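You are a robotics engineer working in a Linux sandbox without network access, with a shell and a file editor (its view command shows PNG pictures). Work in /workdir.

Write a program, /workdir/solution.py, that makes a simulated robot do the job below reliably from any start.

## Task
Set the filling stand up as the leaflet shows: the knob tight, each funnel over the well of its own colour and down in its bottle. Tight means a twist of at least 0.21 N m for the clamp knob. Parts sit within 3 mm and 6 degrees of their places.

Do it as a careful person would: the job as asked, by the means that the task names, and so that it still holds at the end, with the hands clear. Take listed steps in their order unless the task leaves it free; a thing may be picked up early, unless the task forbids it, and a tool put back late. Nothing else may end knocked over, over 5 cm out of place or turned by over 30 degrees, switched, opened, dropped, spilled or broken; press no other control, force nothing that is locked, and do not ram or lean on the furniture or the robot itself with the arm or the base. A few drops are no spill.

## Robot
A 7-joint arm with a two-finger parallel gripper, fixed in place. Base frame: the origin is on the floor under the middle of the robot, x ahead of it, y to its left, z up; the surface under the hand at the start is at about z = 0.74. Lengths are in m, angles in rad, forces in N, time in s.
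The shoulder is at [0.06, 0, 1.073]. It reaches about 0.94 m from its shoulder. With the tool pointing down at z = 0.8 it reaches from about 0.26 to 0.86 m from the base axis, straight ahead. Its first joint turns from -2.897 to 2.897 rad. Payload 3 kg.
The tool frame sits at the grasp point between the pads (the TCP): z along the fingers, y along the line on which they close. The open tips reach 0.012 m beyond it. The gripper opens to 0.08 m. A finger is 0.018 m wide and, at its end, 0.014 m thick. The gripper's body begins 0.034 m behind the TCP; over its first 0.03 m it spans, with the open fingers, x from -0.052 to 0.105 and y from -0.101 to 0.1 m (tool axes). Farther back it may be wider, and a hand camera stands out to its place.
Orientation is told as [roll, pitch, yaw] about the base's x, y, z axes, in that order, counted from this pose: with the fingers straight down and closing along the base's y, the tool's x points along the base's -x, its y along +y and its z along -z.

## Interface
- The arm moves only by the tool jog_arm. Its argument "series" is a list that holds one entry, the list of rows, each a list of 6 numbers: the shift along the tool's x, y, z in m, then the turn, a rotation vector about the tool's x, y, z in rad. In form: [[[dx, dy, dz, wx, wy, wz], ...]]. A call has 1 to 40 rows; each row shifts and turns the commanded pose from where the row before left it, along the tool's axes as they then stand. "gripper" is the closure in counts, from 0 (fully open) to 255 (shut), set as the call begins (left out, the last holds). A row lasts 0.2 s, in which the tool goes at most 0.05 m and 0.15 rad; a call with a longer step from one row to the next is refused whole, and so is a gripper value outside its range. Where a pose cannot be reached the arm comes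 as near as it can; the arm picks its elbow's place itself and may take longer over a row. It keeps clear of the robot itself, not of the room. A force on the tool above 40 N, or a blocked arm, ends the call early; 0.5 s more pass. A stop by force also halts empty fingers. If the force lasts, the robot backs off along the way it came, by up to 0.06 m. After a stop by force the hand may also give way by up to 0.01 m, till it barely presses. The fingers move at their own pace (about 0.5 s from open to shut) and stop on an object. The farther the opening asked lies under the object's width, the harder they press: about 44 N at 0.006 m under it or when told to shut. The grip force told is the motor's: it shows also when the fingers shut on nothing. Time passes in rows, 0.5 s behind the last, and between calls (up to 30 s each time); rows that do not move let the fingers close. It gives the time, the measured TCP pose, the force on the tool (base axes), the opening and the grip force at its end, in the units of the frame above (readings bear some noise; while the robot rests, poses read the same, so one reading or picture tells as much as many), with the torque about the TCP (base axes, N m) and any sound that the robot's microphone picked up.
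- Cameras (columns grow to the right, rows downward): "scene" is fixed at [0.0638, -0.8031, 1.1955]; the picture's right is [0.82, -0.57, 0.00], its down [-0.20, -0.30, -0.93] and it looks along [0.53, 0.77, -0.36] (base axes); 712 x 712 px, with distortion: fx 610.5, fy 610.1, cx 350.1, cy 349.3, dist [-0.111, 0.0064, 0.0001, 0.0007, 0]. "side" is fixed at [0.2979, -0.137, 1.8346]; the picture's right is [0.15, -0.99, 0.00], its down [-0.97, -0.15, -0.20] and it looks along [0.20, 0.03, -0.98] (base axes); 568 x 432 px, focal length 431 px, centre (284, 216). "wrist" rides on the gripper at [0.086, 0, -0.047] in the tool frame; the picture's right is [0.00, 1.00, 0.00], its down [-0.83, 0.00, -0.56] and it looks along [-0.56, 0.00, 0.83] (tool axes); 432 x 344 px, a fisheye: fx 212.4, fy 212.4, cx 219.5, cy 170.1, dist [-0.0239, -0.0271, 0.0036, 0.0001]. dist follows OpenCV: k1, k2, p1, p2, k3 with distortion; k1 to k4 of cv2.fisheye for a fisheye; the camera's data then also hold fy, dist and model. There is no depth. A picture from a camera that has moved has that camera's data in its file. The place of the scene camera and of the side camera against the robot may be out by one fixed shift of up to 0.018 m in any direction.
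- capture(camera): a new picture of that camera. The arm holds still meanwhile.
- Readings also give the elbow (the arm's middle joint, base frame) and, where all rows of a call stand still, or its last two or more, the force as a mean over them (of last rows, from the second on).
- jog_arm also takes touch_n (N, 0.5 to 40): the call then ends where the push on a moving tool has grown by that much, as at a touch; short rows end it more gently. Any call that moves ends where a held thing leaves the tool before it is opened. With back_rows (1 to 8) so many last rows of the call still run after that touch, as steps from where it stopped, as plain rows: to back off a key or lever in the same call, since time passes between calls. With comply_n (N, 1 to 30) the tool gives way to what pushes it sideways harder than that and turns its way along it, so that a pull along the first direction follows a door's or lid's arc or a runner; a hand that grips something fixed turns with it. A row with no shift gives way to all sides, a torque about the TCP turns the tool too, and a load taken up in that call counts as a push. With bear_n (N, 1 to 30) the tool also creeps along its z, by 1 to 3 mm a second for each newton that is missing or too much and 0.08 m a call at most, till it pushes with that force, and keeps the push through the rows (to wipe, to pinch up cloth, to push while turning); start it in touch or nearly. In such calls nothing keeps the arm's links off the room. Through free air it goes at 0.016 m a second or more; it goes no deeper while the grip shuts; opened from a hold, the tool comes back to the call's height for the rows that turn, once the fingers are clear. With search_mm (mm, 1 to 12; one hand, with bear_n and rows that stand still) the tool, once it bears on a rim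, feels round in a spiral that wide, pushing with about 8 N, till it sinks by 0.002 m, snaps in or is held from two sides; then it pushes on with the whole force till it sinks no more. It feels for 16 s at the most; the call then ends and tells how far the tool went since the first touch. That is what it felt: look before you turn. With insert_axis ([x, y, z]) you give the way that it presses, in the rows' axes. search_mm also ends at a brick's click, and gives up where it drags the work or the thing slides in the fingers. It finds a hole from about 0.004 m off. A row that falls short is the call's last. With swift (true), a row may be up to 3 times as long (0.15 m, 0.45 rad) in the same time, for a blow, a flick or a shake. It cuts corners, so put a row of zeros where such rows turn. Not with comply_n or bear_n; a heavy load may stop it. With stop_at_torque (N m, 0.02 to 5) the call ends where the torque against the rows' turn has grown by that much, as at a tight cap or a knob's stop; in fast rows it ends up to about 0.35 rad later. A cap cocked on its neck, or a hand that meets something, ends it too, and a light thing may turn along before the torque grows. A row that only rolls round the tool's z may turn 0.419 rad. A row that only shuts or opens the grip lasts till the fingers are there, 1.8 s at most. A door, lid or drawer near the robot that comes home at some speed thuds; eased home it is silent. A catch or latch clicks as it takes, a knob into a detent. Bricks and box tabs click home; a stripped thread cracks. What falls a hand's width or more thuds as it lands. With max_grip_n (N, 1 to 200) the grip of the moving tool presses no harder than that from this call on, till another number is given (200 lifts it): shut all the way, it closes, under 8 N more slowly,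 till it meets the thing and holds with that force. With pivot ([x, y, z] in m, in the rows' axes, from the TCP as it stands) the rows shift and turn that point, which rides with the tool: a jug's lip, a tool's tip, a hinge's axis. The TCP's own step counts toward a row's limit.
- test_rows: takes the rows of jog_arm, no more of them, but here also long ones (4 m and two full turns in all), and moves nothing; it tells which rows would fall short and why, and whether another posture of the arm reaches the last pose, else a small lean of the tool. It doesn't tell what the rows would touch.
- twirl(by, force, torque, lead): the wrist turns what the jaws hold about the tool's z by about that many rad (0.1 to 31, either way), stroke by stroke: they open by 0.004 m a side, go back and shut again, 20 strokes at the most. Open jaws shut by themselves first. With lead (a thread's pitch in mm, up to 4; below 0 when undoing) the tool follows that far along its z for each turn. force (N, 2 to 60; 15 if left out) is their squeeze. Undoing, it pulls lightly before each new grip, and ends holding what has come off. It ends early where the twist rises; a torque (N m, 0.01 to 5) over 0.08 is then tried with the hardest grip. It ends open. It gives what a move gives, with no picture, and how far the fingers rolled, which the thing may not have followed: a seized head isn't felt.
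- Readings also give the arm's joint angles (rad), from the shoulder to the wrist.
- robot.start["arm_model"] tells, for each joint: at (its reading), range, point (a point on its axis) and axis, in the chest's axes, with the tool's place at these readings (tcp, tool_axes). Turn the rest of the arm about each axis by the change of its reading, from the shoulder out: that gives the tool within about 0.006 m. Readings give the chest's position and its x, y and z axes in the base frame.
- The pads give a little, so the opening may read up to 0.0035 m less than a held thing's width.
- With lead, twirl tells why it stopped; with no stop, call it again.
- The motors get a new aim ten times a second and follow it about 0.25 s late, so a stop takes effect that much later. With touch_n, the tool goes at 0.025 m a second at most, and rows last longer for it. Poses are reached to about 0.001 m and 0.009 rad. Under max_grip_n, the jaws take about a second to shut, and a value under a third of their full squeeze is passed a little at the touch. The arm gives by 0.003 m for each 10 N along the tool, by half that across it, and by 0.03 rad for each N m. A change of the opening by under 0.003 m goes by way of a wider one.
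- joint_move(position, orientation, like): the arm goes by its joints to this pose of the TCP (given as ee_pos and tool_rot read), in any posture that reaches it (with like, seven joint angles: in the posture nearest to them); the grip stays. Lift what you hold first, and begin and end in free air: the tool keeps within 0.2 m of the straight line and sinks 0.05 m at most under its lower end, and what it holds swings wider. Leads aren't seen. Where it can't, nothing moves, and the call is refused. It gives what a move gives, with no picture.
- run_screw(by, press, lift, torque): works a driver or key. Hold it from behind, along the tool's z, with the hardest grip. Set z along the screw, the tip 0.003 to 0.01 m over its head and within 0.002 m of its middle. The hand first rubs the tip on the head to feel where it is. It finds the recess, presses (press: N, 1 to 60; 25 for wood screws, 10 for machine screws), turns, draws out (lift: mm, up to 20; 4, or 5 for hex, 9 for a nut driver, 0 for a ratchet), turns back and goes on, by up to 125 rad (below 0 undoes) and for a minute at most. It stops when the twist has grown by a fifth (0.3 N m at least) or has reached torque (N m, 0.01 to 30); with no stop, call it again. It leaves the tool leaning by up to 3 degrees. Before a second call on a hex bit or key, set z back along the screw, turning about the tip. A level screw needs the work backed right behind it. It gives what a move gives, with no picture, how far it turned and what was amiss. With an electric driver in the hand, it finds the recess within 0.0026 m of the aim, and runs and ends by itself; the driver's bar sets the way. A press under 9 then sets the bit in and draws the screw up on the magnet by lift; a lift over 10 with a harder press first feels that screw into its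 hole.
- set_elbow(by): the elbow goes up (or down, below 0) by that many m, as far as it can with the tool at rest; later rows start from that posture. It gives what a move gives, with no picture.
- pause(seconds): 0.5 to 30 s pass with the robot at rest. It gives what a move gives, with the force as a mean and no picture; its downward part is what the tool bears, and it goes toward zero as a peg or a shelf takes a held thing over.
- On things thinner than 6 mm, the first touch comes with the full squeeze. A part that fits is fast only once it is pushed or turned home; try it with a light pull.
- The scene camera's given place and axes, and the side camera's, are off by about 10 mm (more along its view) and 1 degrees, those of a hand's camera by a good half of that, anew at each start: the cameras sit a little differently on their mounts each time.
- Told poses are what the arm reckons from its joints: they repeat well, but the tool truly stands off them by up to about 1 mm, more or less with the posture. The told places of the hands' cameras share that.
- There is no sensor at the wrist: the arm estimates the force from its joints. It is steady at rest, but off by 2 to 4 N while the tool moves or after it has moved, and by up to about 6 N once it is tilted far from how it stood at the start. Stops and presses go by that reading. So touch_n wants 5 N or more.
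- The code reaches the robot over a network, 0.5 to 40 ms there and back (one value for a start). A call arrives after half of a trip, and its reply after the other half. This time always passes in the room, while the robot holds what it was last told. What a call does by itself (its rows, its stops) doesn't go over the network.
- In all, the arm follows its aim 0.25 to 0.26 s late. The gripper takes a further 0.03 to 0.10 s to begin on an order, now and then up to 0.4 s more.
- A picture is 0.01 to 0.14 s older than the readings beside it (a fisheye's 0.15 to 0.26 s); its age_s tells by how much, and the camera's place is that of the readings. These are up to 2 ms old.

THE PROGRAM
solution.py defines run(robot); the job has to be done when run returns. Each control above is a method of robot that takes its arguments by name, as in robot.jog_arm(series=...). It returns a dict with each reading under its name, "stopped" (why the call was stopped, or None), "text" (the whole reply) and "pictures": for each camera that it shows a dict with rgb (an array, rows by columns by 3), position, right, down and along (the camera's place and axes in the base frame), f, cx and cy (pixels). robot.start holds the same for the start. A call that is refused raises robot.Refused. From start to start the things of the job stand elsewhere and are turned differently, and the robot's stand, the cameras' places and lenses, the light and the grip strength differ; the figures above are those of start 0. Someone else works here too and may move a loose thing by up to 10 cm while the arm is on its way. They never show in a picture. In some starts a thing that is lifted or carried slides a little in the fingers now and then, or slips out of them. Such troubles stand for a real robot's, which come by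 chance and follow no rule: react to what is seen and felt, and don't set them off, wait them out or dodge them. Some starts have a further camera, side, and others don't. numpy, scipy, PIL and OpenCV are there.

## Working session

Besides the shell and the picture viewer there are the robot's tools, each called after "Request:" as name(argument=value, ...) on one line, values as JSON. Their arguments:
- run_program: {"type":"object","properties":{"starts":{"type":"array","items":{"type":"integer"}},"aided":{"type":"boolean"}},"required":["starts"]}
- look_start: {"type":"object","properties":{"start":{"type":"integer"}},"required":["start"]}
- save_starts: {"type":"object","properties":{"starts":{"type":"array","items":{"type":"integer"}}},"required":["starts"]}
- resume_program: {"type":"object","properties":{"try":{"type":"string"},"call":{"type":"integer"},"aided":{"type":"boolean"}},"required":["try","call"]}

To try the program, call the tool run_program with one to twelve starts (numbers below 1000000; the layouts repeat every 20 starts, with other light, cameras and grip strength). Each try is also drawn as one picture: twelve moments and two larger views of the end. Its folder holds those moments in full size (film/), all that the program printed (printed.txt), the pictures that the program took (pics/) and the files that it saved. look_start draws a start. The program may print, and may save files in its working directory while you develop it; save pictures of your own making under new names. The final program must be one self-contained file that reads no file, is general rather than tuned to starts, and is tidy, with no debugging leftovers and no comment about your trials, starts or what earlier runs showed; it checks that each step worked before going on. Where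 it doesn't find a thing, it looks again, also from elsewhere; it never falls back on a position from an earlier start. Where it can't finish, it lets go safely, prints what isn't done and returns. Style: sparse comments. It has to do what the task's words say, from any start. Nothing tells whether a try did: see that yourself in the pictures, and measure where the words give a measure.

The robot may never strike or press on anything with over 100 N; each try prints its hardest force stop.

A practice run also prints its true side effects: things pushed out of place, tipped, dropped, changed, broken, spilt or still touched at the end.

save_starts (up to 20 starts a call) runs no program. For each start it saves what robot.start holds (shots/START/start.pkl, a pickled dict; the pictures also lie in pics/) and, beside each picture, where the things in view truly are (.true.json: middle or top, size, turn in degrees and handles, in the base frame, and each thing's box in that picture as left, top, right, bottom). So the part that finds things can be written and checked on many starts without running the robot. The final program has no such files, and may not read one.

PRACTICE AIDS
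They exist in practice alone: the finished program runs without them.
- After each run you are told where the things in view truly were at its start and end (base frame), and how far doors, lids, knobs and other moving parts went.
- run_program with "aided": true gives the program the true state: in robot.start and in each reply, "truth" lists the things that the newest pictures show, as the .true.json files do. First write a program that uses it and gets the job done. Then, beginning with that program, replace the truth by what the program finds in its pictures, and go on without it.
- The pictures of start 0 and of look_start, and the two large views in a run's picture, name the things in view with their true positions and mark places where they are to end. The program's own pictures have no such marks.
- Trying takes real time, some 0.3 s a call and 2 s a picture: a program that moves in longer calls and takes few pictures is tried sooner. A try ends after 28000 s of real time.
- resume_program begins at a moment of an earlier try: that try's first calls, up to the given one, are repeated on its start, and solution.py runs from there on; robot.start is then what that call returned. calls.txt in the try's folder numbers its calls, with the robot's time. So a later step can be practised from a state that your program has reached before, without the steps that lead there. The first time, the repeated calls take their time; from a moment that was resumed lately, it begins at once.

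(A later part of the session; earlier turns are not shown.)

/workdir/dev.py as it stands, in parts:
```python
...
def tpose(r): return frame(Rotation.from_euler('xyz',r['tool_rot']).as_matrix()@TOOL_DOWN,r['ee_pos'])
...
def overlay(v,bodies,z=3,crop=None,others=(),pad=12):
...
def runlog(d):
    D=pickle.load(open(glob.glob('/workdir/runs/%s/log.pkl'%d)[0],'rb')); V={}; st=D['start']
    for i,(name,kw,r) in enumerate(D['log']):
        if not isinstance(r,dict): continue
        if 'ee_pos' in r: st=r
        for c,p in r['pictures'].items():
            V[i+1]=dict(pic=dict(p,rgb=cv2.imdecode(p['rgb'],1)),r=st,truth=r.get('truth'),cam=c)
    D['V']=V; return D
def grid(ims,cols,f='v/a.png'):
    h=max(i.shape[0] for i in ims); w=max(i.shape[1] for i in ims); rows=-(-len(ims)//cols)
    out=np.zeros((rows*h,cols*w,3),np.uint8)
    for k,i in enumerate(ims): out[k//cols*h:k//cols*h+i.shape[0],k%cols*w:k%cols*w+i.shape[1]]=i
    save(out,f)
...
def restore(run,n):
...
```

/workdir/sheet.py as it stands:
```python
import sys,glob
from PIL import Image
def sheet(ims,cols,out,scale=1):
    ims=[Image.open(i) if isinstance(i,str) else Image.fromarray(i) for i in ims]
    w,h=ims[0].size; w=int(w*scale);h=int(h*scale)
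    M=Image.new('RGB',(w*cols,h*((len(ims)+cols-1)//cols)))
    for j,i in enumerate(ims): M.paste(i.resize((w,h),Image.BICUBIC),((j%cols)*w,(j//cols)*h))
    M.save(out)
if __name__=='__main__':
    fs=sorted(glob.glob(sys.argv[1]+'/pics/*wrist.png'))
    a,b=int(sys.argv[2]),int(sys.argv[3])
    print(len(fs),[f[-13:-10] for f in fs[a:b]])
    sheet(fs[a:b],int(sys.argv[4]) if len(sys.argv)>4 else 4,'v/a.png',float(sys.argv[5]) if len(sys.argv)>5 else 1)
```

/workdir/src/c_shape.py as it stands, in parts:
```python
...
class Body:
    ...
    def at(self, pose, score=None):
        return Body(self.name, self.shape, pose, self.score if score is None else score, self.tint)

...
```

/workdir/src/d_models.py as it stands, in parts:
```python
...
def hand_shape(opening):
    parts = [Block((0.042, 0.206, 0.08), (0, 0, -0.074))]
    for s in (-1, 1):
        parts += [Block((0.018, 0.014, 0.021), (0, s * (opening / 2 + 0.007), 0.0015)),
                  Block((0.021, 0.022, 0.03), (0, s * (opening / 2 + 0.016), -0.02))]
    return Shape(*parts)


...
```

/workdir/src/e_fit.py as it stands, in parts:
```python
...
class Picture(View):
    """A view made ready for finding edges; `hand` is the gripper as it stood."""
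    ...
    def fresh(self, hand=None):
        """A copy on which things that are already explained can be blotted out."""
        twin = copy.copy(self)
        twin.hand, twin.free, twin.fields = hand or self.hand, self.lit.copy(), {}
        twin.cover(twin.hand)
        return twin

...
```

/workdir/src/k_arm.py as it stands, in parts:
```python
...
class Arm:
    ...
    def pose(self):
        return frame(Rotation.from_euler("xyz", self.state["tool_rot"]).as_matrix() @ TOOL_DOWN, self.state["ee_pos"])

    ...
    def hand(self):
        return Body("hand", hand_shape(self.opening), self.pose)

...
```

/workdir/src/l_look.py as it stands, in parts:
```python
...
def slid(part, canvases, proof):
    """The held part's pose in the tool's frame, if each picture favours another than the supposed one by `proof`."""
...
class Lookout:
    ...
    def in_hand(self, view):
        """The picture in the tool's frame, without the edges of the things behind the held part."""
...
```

View /workdir/runs/024_start55/film.png

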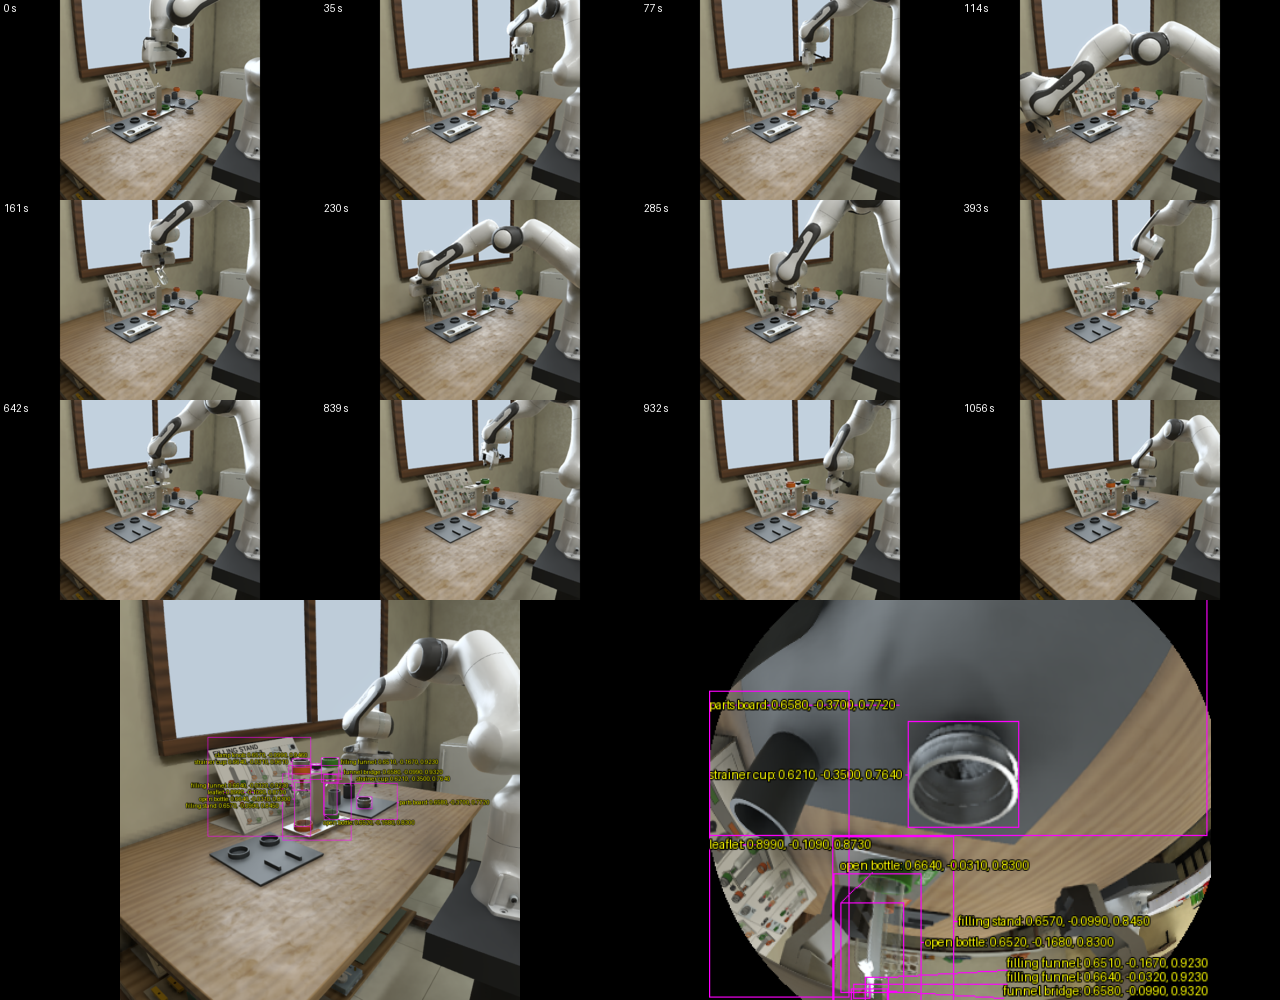

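```bash
cd /workdir; export OMP_NUM_THREADS=1 OPENBLAS_NUM_THREADS=1; cat dev.py replay.py t42.py; grep -h "held" runs/02[2-4]*/notes.txt | awk '$6>0.035' | cut -c1-110 | head -70
```

```text
import pickle,glob,time,sys,os,json
for f in sorted(glob.glob('/workdir/src/[a-w]_*.py')): exec(compile(open(f).read(),f,'exec'))
from sheet import sheet
np.set_printoptions(precision=4,suppress=True,linewidth=200)
def load(i):
    f=glob.glob(f'/workdir/runs/00[56]_start{i}/log.pkl')[0] if isinstance(i,int) else i+'/log.pkl'
    return pickle.load(open(f,'rb'))
def tpose(r): return frame(Rotation.from_euler('xyz',r['tool_rot']).as_matrix()@TOOL_DOWN,r['ee_pos'])
def truth(D,k=None):
    T={}
    for t in D['start']['truth']: T[(t['name'],tuple(t['centre']))]=t
    for l in D['log'][:k]:
        for t in l['truth'] or []: T.setdefault((t['name'],tuple(t['centre'])),t)
    return list(T.values())
M0=frame(rot([-0.0028,0.0047,-0.0078]),[-0.0062,-0.00423,-0.01358])
def rect(v,o,ex,ey,xr,yr,res=0.00025,grid=0.01):
    xs=np.arange(xr[0],xr[1],res); ys=np.arange(yr[1],yr[0],-res)
    P=np.array(o)+xs[None,:,None]*np.array(ex)+ys[:,None,None]*np.array(ey)
    uv=v.project(P).astype(np.float32)
    im=cv2.remap(v.rgb,uv[...,0],uv[...,1],cv2.INTER_CUBIC)
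    if grid:
        for gx in np.arange(np.ceil(xr[0]/grid-1e-6),xr[1]/grid):
            for gy in np.arange(np.ceil(yr[0]/grid-1e-6),yr[1]/grid):
                c=(int(round((gx*grid-xr[0])/res)),int(round((yr[1]-gy*grid)/res)))
                cv2.drawMarker(im,c,(255,0,255) if gx==0 or gy==0 else (0,255,255),cv2.MARKER_CROSS,5,1)
    return im
def save(im,f='v/a.png'): cv2.imwrite(f,im[...,::-1])
def pics(L,M):
    return [Picture(l['pic'],M,Body('hand',hand_shape(l['r']['gripper_width']),tpose(l['r']))) for l in L]
def overlay(v,bodies,z=3,crop=None,others=(),pad=12):
    im=cv2.resize(v.rgb,None,fx=z,fy=z,interpolation=cv2.INTER_CUBIC); U=[]
    for b in bodies:
        P,D=v.outline(b,[o for o in others if o is not b]); uv=(v.project(P)+0.5)*z-0.5; U.append(uv)
        for u in uv: cv2.circle(im,(int(round(u[0]*4)),int(round(u[1]*4))),4 if z>2 else 1,(255,0,255),-1,cv2.LINE_AA,2)
    if crop:
        U=np.concatenate(U)
        if not len(U): return np.zeros((crop,crop,3),np.uint8)
        c=(U.min(0)+U.max(0))/2; s=(U.max(0)-U.min(0)).max()+pad*z
        A=np.array([[crop/s,0,crop/2-c[0]*crop/s],[0,crop/s,crop/2-c[1]*crop/s]])
        im=cv2.warpAffine(cv2.resize(v.rgb,None,fx=z,fy=z,interpolation=cv2.INTER_CUBIC),A,(crop,crop),flags=cv2.INTER_LINEAR)
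        for u in U@A[:,:2].T+A[:,2]: cv2.circle(im,(int(round(u[0]*4)),int(round(u[1]*4))),4,(255,0,255),-1,cv2.LINE_AA,2)
    return im
def yawof(T): return np.degrees(np.arctan2(T[1,0],T[0,0]))
def geofit(build,p0,cases,iters=8,name=''):
    """cases: list of (pose, views, ways, others); fits geometry with poses"""
    keys=list(p0); p=np.array([p0[k] for k in keys],float); poses=[c[0] for c in cases]
    def raw(sh,eye):
        cs=[]
        for part,I in zip(sh.parts,sh.inverse):
            P,D=part.edges(apply(I,eye[None])[0]); cs.append((apply(part.pose,P),D@part.pose[:3,:3].T))
        return join(cs)
    for it in range(iters):
        sp=max(0.9,2.2-0.3*it)
        sh=build(**dict(zip(keys,p))); shs=[build(**dict(zip(keys,p+0.002*np.eye(len(p))[k]))) for k in range(len(p))]
        N=len(p)+sum(len(c[2]) for c in cases); H=np.eye(N)*0.5; g=np.zeros(N); o=len(p)
        for ci,(T0,views,ways,others) in enumerate(cases):
            T=poses[ci]; b=Body('',sh,T)
            for v in views:
                eye=apply(inv(T),v.eye[None])[0]; P,D=raw(sh,eye); W=apply(T,P); D=D@T[:3,:3].T
                k=~sh.hides(eye,P)&v.sees(W,others)&(norm(np.cross(D,unit(W-v.eye)))>0.3)
                R=[raw(s,eye)[0] for s in shs]
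                if k.sum()<5 or any(len(r)!=len(P) for r in R): continue
                W,D=W[k],D[k]; uv,n=v.across(W,D); off,st=v.nearest_edge(uv,n,sp,sh.clear)
                J=np.zeros((len(W),N))
                for j,r in enumerate(R): J[:,j]=((v.project(apply(T,r[k]))-uv)*n).sum(-1)/0.002
                flow=ways[:,None,:3]+np.cross(ways[:,None,3:],W-b.middle)
                J[:,o:o+len(ways)]=((v.project(W+0.01*flow)-uv)*n).sum(-1).T/0.01
                w=st/(1+(off/(0.7*sp))**2)**2; H+=J.T@(w[:,None]*J); g+=J.T@(w*off)
            o+=len(ways)
        x=np.linalg.solve(H,g)*1.3; p+=x[:len(p)]; o=len(p)
        for ci,c in enumerate(cases):
            poses[ci]=nudge(poses[ci],Body('',sh,poses[ci]).middle,x[o:o+len(c[2])]@c[2]); o+=len(c[2])
    sd=np.sqrt(np.diag(np.linalg.inv(H)))[:len(p)]*0.4
    print(name,' '.join('%s=%.2f(%.2f)'%t for t in zip(keys,p,sd)))
    for T,c in list(zip(poses,cases))[:6]: print('   ',(T[:3,3]-c[0][:3,3])*1000,round(yawof(T)-yawof(c[0]),2))
    return build(**dict(zip(keys,p))),poses
def mountfit(cases,M,iters=6,intr=False):
    """cases: [body, views, ways]"""
    allv={id(v):v for c in cases for v in c[1]}.values()
    for it in range(iters):
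        sp=max(0.9,3-0.5*it); nm=10 if intr else 6
        N=nm+sum(len(c[2]) for c in cases); H=np.eye(N)*0.5; g=np.zeros(N); o=nm; rs=[]
        for c in cases:
            b,views,ways=c
            for v in views:
                W,D=v.outline(b)
                if len(W)<5: continue
                uv,n=v.across(W,D); off,st=v.nearest_edge(uv,n,sp,b.shape.clear); J=np.zeros((len(W),N))
                for j in range(6):
                    d=np.eye(6)[j]*(0.001 if j<3 else 0.005)*0.01
                    v.remount(M@frame(rot(d[3:]),d[:3])); J[:,j]=((v.project(W)-uv)*n).sum(-1)/0.01
                v.remount(M)
                if intr:
                    e=uv-v.c; J[:,6]=(e*n).sum(-1)*0.005; J[:,7:9]=n; J[:,9]=(e*n).sum(-1)*(norm(e)/212)**2*0.005
                flow=ways[:,None,:3]+np.cross(ways[:,None,3:],W-b.middle)
                J[:,o:o+len(ways)]=((v.project(W+0.01*flow)-uv)*n).sum(-1).T/0.01
                w=st/(1+(off/(0.7*sp))**2)**2; H+=J.T@(w[:,None]*J); g+=J.T@(w*off); rs.append(np.abs(off[st>0.7]))
            o+=len(ways)
        x=np.linalg.solve(H,g)*1.3; o=nm
        M=M@frame(rot(x[3:6]*0.005),x[:3]*0.001)
        for v in allv:
            v.remount(M)
            if intr: v.f=v.f*(1+0.005*x[6]); v.c=v.c+x[7:9]; v.k[0]+=0.005*x[9]
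        for c in cases:
            c[0]=c[0].at(nudge(c[0].pose,c[0].middle,x[o:o+len(c[2])]@c[2])); o+=len(c[2])
    print('mount',M[:3,3]*1000,rotvec(M[:3,:3]),'res',np.median(np.concatenate(rs)),(v.f,v.c,v.k) if intr else '')
    return M
def runlog(d):
    D=pickle.load(open(glob.glob('/workdir/runs/%s/log.pkl'%d)[0],'rb')); V={}; st=D['start']
    for i,(name,kw,r) in enumerate(D['log']):
        if not isinstance(r,dict): continue
        if 'ee_pos' in r: st=r
        for c,p in r['pictures'].items():
            V[i+1]=dict(pic=dict(p,rgb=cv2.imdecode(p['rgb'],1)),r=st,truth=r.get('truth'),cam=c)
    D['V']=V; return D
def grid(ims,cols,f='v/a.png'):
    h=max(i.shape[0] for i in ims); w=max(i.shape[1] for i in ims); rows=-(-len(ims)//cols)
    out=np.zeros((rows*h,cols*w,3),np.uint8)
    for k,i in enumerate(ims): out[k//cols*h:k//cols*h+i.shape[0],k%cols*w:k%cols*w+i.shape[1]]=i
    save(out,f)
def note(*a): pass
def tbody(t):
    """true body from a truth entry (upright or nearly so)"""
    n=t['name'].split()[-1]; sh=KINDS[n].shape
    R=rot_z(np.radians(t['yaw']))
    mid=0.1055*UP if n=='stand' else sh.middle
    return Body(n,sh,frame(R,np.array(t['centre'])-R@mid))
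def runmount(d,D):
    f=glob.glob('/workdir/runs/%s'%d)[0]+'/mount.npy'
    if 'mount' in D: return D['mount']
    if os.path.exists(f): return np.load(f)
    ks=[k for k in sorted(D['V']) if D['V'][k]['cam']=='wrist'][:17]
    vs=pics([D['V'][k] for k in ks],np.eye(4)); M,_=calibrate(vs[:14])
    for v in vs: v.remount(M)
    st=tbody([t for t in D['V'][ks[-1]]['truth'] if 'stand' in t['name']][0])
    M=trim(M,[(on_table(st),vs)]); np.save(f,M); return M
def heldcases(runs,name):
    out=[]
    for d in runs:
        D=runlog(d); V=D['V']
        for k in sorted(V):
            r=V[k]['r']; T=tpose(r)
            if r['finger_force']>5:
                ts=[t for t in V[k]['truth'] if name in t['name'] and norm(T[:3,3]-t['centre'])<(0.09 if name=='bottle' else 0.035)]
                if ts: out.append((d,k,ts[0],V[k],D['mount']))
    return out
class _R0:
    def __init__(s,start): s.start=start
def restore(run,n):
    S=pickle.load(open('/workdir/runs/%s/state_%s.pkl'%(run,n),'rb'))
    job=Job(_R0(S['start'])); job.arm.mount=S['mount']; job.arm.state=S['state']
    T,hi=S['table']; table=Body('table',Shape(Block((2*hi[0],2*hi[1],0.04),(0,0,-0.02),step=0.008)),T)
    job.scene=Scene(table,job.arm.kin.shoulder); job.planner=Planner(job.arm.kin,job.scene)
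    for name,pose,score,tint_,fitted in S['bodies']:
        b=Body(name,KINDS[name].shape if name in KINDS else dict(leaflet=LEAFLET,prop=PROP)[name],pose,score,tint_)
        job.scene.bodies.append(b)
        if fitted: job.fitted.append(b)
    job.stand=job.scene.named('stand')[0]
    if S['held'] is not None: job.held=job.scene.bodies[S['held']]; job.grip=S['grip']
    return job
"""replay.py RUN N : replays the run's own solution.py on its log up to call N; saves runs/RUN/state_N.pkl"""
import sys,pickle,os,cv2,numpy as np,types
class Halt(BaseException): pass
class R:
    class Refused(Exception): pass
    def __init__(s,D,n): s.D=D; s.start=D['start']; s.i=0; s.n=n
    def __getattr__(s,name):
        def call(**kw):
            if s.i>=min(s.n,len(s.D['log'])): raise Halt
            nm,k,r=s.D['log'][s.i]; s.i+=1
            assert nm==name,(s.i,nm,name)
            if isinstance(r,str): raise s.Refused(r)
            r=dict(r); r['pictures']={c:dict(p,rgb=cv2.imdecode(p['rgb'],1)) for c,p in r['pictures'].items()}
            return r
        return call
def dump(job,D):
    B=job.scene.bodies
    return dict(start=D['start'],mount=job.arm.mount,state=job.arm.state,table=(job.scene.table.pose,job.scene.table.shape.hi),
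        bodies=[(b.name,b.pose,b.score,b.tint,b in job.fitted) for b in B],held=B.index(job.held) if job.held else None,grip=job.grip)
if __name__=='__main__':
    run,n=sys.argv[1],int(sys.argv[2]); d='/workdir/runs/'+run
    D=pickle.load(open(d+'/log.pkl','rb')); os.makedirs('/tmp/rp',exist_ok=True); os.chdir('/tmp/rp')
    M=types.ModuleType('M'); exec(open(d+'/solution.py').read(),M.__dict__)
    job=M.Job(R(D,n))
    try: job.run()
    except (Halt,M.Lost) as e: print('halt',repr(e))
    pickle.dump(dump(job,D),open(d+'/state_%d.pkl'%n,'wb'))
from dev import *
d=sys.argv[1]; D=runlog(d); V=D['V']; ks=[k for k in sorted(V) if int(sys.argv[2])<=k<=int(sys.argv[3])]
ims=[]
for k in ks:
    im=V[k]['pic']['rgb'].copy(); cv2.putText(im,str(k),(5,20),0,0.7,(255,255,0),2); ims.append(im)
    if len(sys.argv)>4: print(k,V[k]['r']['ee_pos'],V[k]['r']['gripper_width'],[(t['centre'],t['tilt']) for t in V[k]['truth'] or [] if sys.argv[4] in t['name']])
grid(ims,4)
88 held bottle 0.2685 0.3102 0.04161 [1.02, 0.28, -0.74] (0.8mm 0.7deg)
134 held bottle 0.2438 0.2989 0.0551 [2.34, -0.35, 1.36] (1.4mm 1.5deg)
142 held bottle 0.2641 0.3239 0.05981 [2.14, -0.06, 0.98] (1.1mm 2.1deg)
194 search -0.0002515 stopped in row 3: it sank and bears again, or is held from two sides; 
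247 search -0.0005275 stopped in row 3: it sank and bears again, or is held from two sides; 
370 held funnel 0.7153 0.7524 0.03706 [-1.91, 0.07, 1.22] (2.1mm 0.4deg)
373 held funnel 0.644 0.7117 0.06774 [-2.53, 0.01, 1.44] (2.7mm 0.3deg)
377 held funnel 0.6721 0.7351 0.05491 [-2.45, 0.04, 1.4] (2.6mm 0.3deg)
83 held bottle 0.1437 0.4633 0.3196 [1.12, 0.81, -0.6] (2.2mm 1.4deg)
87 held bottle 0.1086 0.524 0.3384 [1.89, 0.82, 1.5] (1.8mm 0.8deg)
91 held bottle 0.1422 0.3941 0.2519 [0.83, 0.91, -1.54] (1.6mm 1.0deg)
95 held bottle 0.1556 0.4208 0.2076 [0.97, 0.93, -1.31] (1.7mm 0.8deg)
127 held bottle 0.2591 0.4016 0.1425 [0.65, 0.97, 0.56] (1.4mm 0.5deg)
131 held bottle 0.2606 0.401 0.1276 [0.94, 0.9, 0.58] (1.5mm 0.5deg)
137 held bottle 0.2264 0.2705 0.04415 [0.24, 0.96, 2.23] (3.3mm 0.9deg)
140 held bottle 0.2103 0.2814 0.07109 [0.62, 0.47, 0.59] (1.1mm 0.4deg)
143 search 0.00147 stopped in row 3: it sank and bears again, or is held from two sides; 
183 held bottle 0.2696 0.3258 0.05621 [2.36, 0.54, -2.41] (2.6mm 1.1deg)
188 held bottle 0.2146 0.3207 0.1061 [1.33, 0.61, 0.47] (1.0mm 1.4deg)
192 held bottle 0.2041 0.3025 0.08634 [1.25, 0.65, 0.6] (1.0mm 1.3deg)
195 held bottle 0.2247 0.3117 0.08702 [0.1, 0.48, -1.73] (1.9mm 0.4deg)
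199 held bottle 0.2272 0.2923 0.04207 [0.09, 0.56, -1.84] (2.0mm 0.5deg)
240 held bridge 0.7385 0.8137 0.07523 [0.98, 0.53, -0.38] (1.2mm 0.1deg)
244 held bridge 0.7528 0.8159 0.0601 [0.98, 0.53, -0.38] (1.2mm 0.1deg)
248 held bridge 0.7355 0.7819 0.04638 [0.02, 0.47, -0.03] (0.5mm 0.0deg)
320 held knob 0.5252 0.5867 0.06151 [2.87, 0.36, -2.1] (3.8mm 1.7deg)
324 held knob 0.5883 0.6702 0.06525 [3.18, 0.51, -2.19] (4.1mm 1.8deg)
334 search 0.001515 stopped in row 3: it sank and bears again, or is held from two sides; 
416 held funnel 0.6624 0.7287 0.06631 [0.26, 1.01, 0.11] (1.2mm 0.5deg)
420 held funnel 0.6754 0.7445 0.06453 [0.43, 1.04, 0.05] (1.3mm 0.6deg)
87 held bottle 0.241 0.371 0.13 [1.43, -0.59, -2.63] (3.0mm 0.0deg)
91 held bottle 0.2281 0.3387 0.09138 [1.98, -0.51, -2.33] (2.6mm 0.5deg)
94 held bottle 0.2649 0.3779 0.1131 [-0.74, -0.6, -1.76] (2.0mm 0.1deg)
98 held bottle 0.2833 0.4016 0.101 [-0.58, -0.61, -1.9] (2.1mm 0.1deg)
139 held bottle 0.3512 0.454 0.1028 [2.1, -0.67, -1.3] (2.2mm 0.3deg)
143 held bottle 0.3671 0.4758 0.08557 [2.92, -0.78, 1.25] (1.6mm 1.7deg)
148 held bottle 0.2772 0.3666 0.0895 [0.09, -0.78, -1.91] (2.1mm 0.3deg)
152 held bottle 0.2696 0.3679 0.08959 [-0.03, -0.82, -1.6] (1.8mm 0.3deg)
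155 held bottle 0.2055 0.249 0.04347 [-3.06, 0.01, 1.13] (1.2mm 2.0deg)
196 held bridge 0.6208 0.7195 0.09868 [-0.32, -0.78, -0.18] (0.9mm 0.2deg)
200 held bridge 0.6294 0.7358 0.1 [-0.33, -0.79, -0.19] (0.9mm 0.2deg)
204 held bridge 0.6195 0.7368 0.1172 [-0.02, -0.75, 0.0] (0.8mm 0.1deg)
208 held bridge 0.6347 0.7451 0.1056 [-0.03, -0.76, 0.0] (0.8mm 0.1deg)
211 held bridge 0.6086 0.7172 0.1087 [-0.0, -0.76, 0.04] (0.8mm 0.0deg)
215 held bridge 0.6221 0.7385 0.1096 [0.01, -0.76, 0.02] (0.8mm 0.0deg)
267 search 0.0002386 stopped in row 3: it sank and bears again, or is held from two sides; 
356 held funnel 0.6849 0.7253 0.04044 [-0.11, -0.72, 0.29] (1.2mm 1.0deg)
377 held funnel 0.6986 0.7343 0.03563 [-0.15, -0.74, 0.13] (1.0mm 0.8deg)
422 held funnel 0.7681 0.8037 0.03562 [-1.0, -0.72, 1.55] (2.0mm 0.0deg)
428 held funnel 0.6791 0.751 0.07191 [-0.98, -0.75, 3.34] (2.7mm 3.0deg)
432 held funnel 0.717 0.7777 0.03902 [-0.95, -0.78, 3.34] (2.7mm 3.1deg)
435 held funnel 0.6425 0.7338 0.09138 [-0.78, -0.61, 3.24] (2.6mm 3.1deg)
439 held funnel 0.6735 0.7682 0.09119 [-0.8, -0.58, 3.24] (2.6mm 3.0deg)
485 held cup 0.6098 0.6456 0.03587 [-1.17, -0.87, 0.99] (1.6mm 0.5deg)
488 held cup 0.6142 0.6549 0.04072 [-1.01, -0.81, 0.75] (1.4mm 0.4deg)
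84 held bottle 0.2563 0.3646 0.1083 [0.28, 0.42, -0.64] (0.7mm 0.1deg)
88 held bottle 0.284 0.3828 0.09113 [0.04, 0.43, -0.68] (0.6mm 0.2deg)
96 held bottle 0.1863 0.2967 0.1104 [1.56, 0.51, 0.59] (1.7mm 0.1deg)
100 held bottle 0.1978 0.2964 0.07595 [1.66, 0.52, 0.59] (1.8mm 0.1deg)
103 held bottle 0.224 0.2632 0.03921 [1.01, 0.35, 0.41] (1.3mm 0.6deg)
148 held bottle 0.41 0.4761 0.0661 [2.2, 0.39, -1.22] (1.4mm 1.0deg)
152 held bottle 0.213 0.2992 0.08623 [0.49, 0.86, 0.22] (1.0mm 0.0deg)
156 held bottle 0.1708 0.3156 0.1292 [0.32, 1.01, 0.07] (1.2mm 0.3deg)
159 held bottle 0.2291 0.2949 0.06575 [-1.96, 0.25, 3.03] (3.0mm 0.9deg)
199 held bridge 0.6673 0.7743 0.1069 [0.2, 0.75, 0.01] (0.8mm 0.2deg)
203 held bridge 0.6699 0.7843 0.1068 [0.23, 0.74, 0.02] (0.8mm 0.2deg)
207 held bridge 0.5172 0.6224 0.1051 [-0.14, 0.73, 0.19] (0.8mm 0.1deg)
211 held bridge 0.5106 0.6302 0.1168 [-0.14, 0.73, 0.18] (0.8mm 0.1deg)
214 held bridge 0.5357 0.6348 0.09906 [-0.04, 0.76, 0.04] (0.8mm 0.0deg)
218 held bridge 0.5398 0.6405 0.09629 [-0.02, 0.73, 0.02] (0.7mm 0.0deg)
```

```bash
cd /workdir; export OMP_NUM_THREADS=1 OPENBLAS_NUM_THREADS=1; grep "held cup" runs/02[2-4]*/notes.txt | sed 's/runs\///; s/\/notes.txt//' | awk '{gsub(/[\[\],]/,""); if ($6>0.045 || sqrt($7*$7+$9*$9)>4) print}' | cut -c1-110; echo; grep "held funnel" runs/02[2-4]*/notes.txt | sed 's/runs\///; s/\/notes.txt//' | awk '{gsub(/[\[\],]/,""); if (sqrt($7*$7+$9*$9)>4.5) print}' | cut -c1-110; python3 replay.py 024_start55 604
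```

```text
023_start46:623 held cup 0.4316 0.4792 0.04763 -1.1 0.87 0.0 (1.4mm 0.1deg)
023_start49:475 held cup 0.2525 0.7361 0.4836 -2.03 0.29 7.09 (7.4mm 0.7deg)
023_start49:479 held cup 0.2496 0.7731 0.4835 -2.03 0.3 7.08 (7.4mm 0.7deg)
024_start55:606 held cup 0.6204 0.7614 0.1409 -7.82 0.16 -9.59 (12.0mm 4.4deg)
024_start55:610 held cup 0.6489 0.7334 0.06962 -8.3 -0.5 -8.83 (11.6mm 5.0deg)
024_start57:602 held cup 0.731 0.793 0.06203 -0.88 1.29 0.59 (1.8mm 0.6deg)
024_start57:611 held cup 0.588 0.6577 0.06962 -1.19 1.0 0.9 (1.9mm 0.7deg)
024_start57:615 held cup 0.6209 0.6923 0.06593 -1.14 1.03 0.85 (1.9mm 0.6deg)
024_start57:618 held cup 0.5859 0.6311 0.04522 0.14 1.0 -0.06 (1.0mm 0.1deg)
024_start61:595 held cup 0.7345 0.782 0.0475 -1.23 -0.23 1.79 (2.0mm 1.4deg)
024_start61:600 held cup 0.6595 0.7058 0.04628 -1.59 -0.65 1.16 (2.1mm 0.2deg)
024_start61:652 held cup 0.6852 0.7382 0.05299 -1.38 -0.61 1.65 (2.1mm 0.7deg)
024_start61:659 held cup 0.6631 0.7161 0.05302 -1.49 -0.62 1.35 (2.1mm 0.1deg)
024_start61:663 held cup 0.7084 0.7649 0.04668 -1.81 -0.75 2.21 (2.8mm 1.1deg)

022_start35:499 held funnel 0.1509 0.7548 0.6039 4.27 1.59 6.33 (7.9mm 1.5deg)
022_start35:503 held funnel 0.1465 0.7546 0.5684 4.27 1.58 6.23 (7.8mm 1.6deg)
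023_start46:453 held funnel 0.6101 0.6717 0.06157 -4.44 0.37 3.31 (2.9mm 4.3deg)
024_start60:422 held funnel 0.6133 0.7953 0.182 -4.03 0.5 2.51 (4.3mm 0.8deg)
024_start60:426 held funnel 0.6432 0.8171 0.1678 -4.17 0.6 2.6 (4.4mm 0.8deg)
Trying again: the funnel seems to have moved
halt Halt()
```

```bash
cd /workdir; export OMP_NUM_THREADS=1 OPENBLAS_NUM_THREADS=1; cat > t52.py <<'E'
from dev import *
run='024_start55'; D=runlog(run); V=D['V']; job=restore(run,604); ims=[]
cs=[]
for k in (606,609):
    job.arm.state=V[k]['r']; view=Picture(V[k]['pic'],job.arm.mount,job.arm.hand()); job.held.pose=job.arm.pose@job.grip
    c=job.in_hand(view); cs.append(c)
    b=job.held.at(job.grip); g=slid(b,[c],0.05)
    ims+=[overlay(c,[b],crop=500,pad=30),overlay(c,[b.at(g)],crop=500,pad=30),cv2.resize(c.rgb,(500,398))]
grid(ims,3)
E
python3 t52.py
```

```text
Traceback (most recent call last):
  File "/workdir/t52.py", line 8, in <module>
    ims+=[overlay(c,[b],crop=500,pad=30),overlay(c,[b.at(g)],crop=500,pad=30),cv2.resize(c.rgb,(500,398))]
                                         ~~~~~~~^^^^^^^^^^^^^^^^^^^^^^^^^^^^^
  File "/workdir/dev.py", line 33, in overlay
    P,D=v.outline(b,[o for o in others if o is not b]); uv=(v.project(P)+0.5)*z-0.5; U.append(uv)
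        ~~~~~~~~~^^^^^^^^^^^^^^^^^^^^^^^^^^^^^^^^^^^^^
  File "/workdir/src/e_fit.py", line 109, in outline
    P, D = body.shape.edges(apply(inv(body.pose), self.eye[None])[0])
                                  ~~~^^^^^^^^^^^
  File "/workdir/src/a_base.py", line 48, in inv
    Rt = np.swapaxes(T[..., :3, :3], -1, -2)
                     ~^^^^^^^^^^^^^
TypeError: 'NoneType' object is not subscriptable
```

View /workdir/v/a.png

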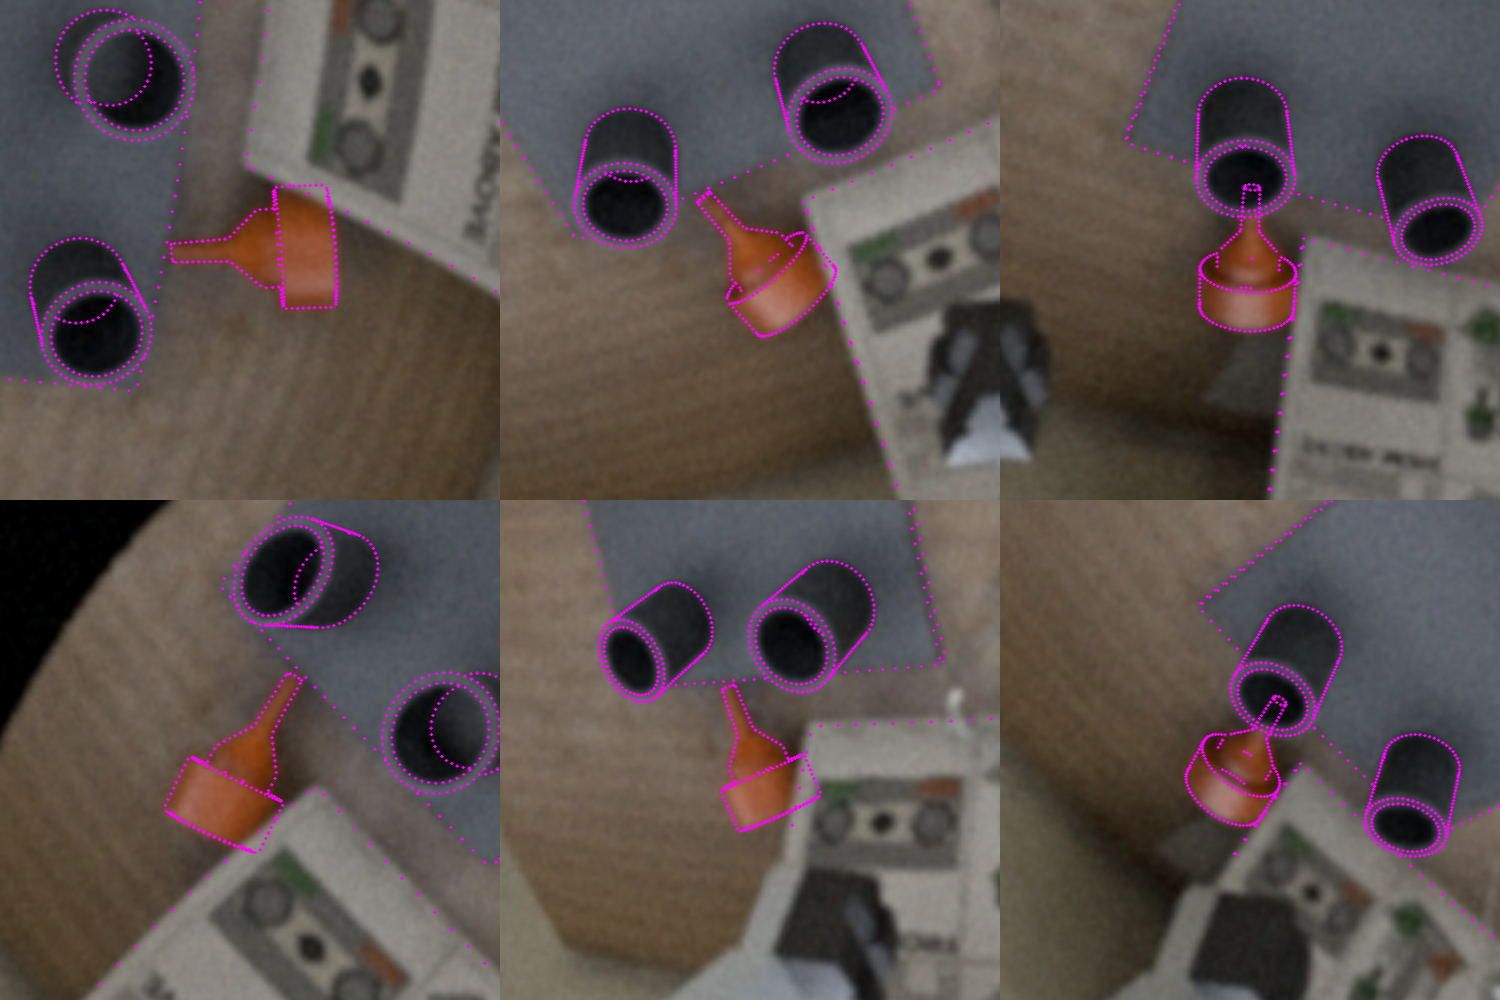

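```bash
cd /workdir; export OMP_NUM_THREADS=1 OPENBLAS_NUM_THREADS=1; cp v/a.png v/l19.png; sed -i 's/g=slid(b,\[c\],0.05)/g=slid(b,[c],-1)/; s/^cs=\[\]/cs=[]\ndef note(*a): print(*a)/' t52.py; python3 t52.py
```

```text
(no output)
```

View /workdir/v/a.png

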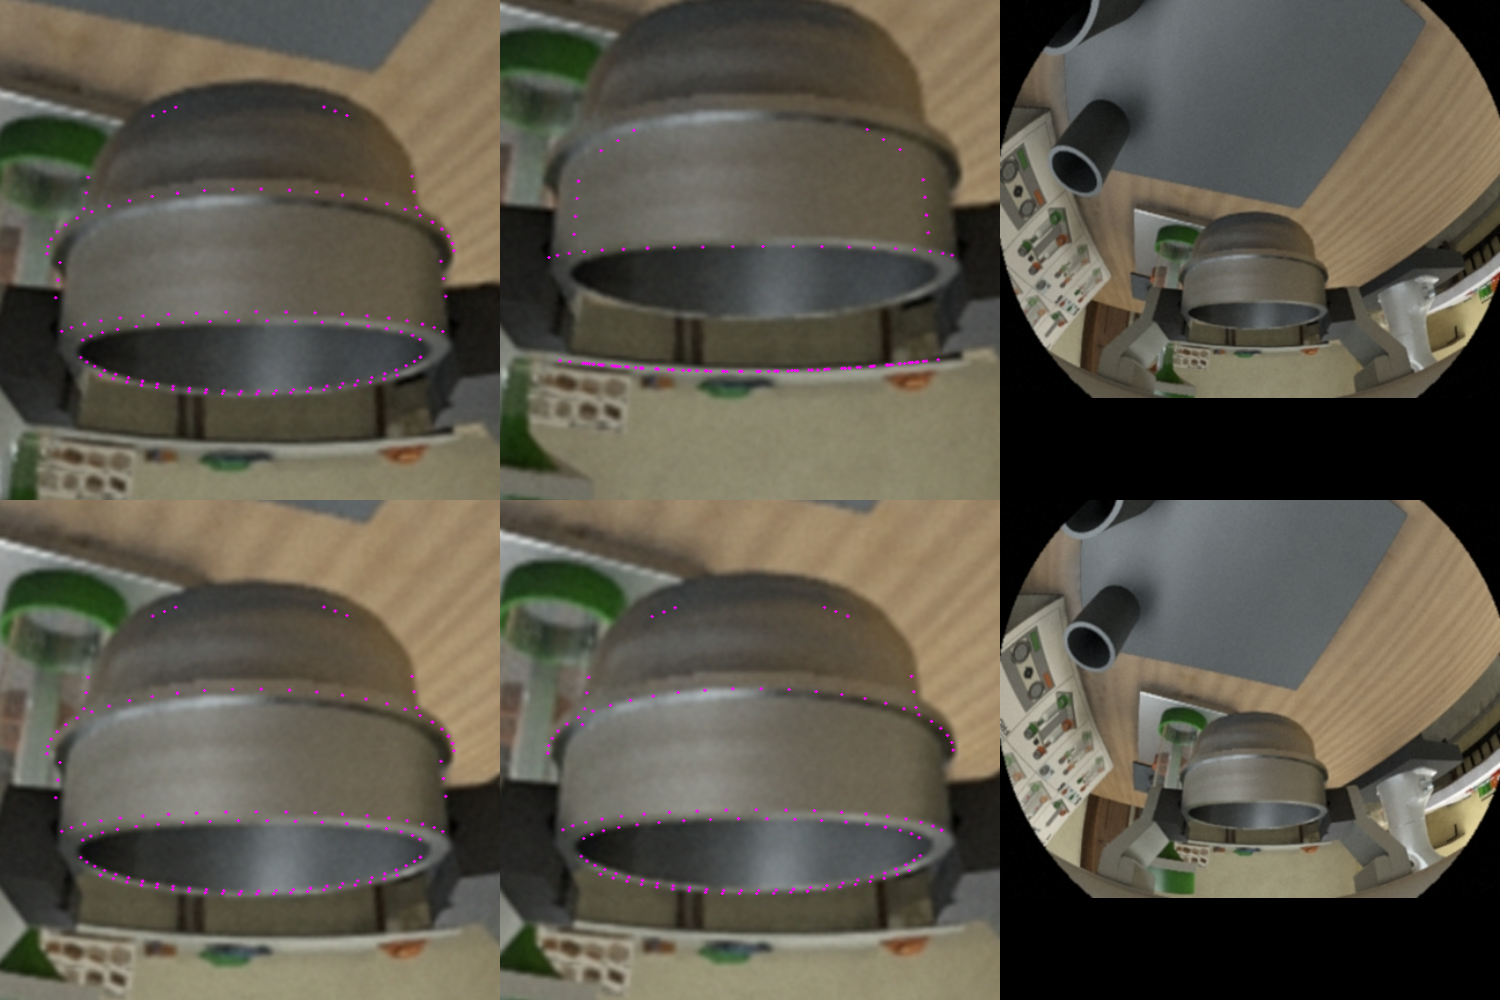

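```bash
cd /workdir; export OMP_NUM_THREADS=1 OPENBLAS_NUM_THREADS=1; cat > t53.py <<'E'
from dev import *
ims=[]
for run,k in (('024_start55',606),('024_start55',595),('024_start53',None),('024_start57',None),('024_start60',422),('024_start62',None)):
    D=runlog(run); V=D['V']; k=k or sorted(V)[40]
    r=V[k]['r']; v=Picture(V[k]['pic'],D['mount'],Body('hand',hand_shape(r['gripper_width']),tpose(r))).fresh()
    im=cv2.resize(v.rgb,None,fx=2,fy=2,interpolation=cv2.INTER_CUBIC); m=cv2.resize(v.free,None,fx=2,fy=2,interpolation=cv2.INTER_NEAREST)
    im[(m-cv2.erode(m,np.ones((3,3))))>0]=(255,0,255); ims.append(im[380:,60:-60])
grid(ims,2)
E
python3 t53.py
```

```text
(no output)
```

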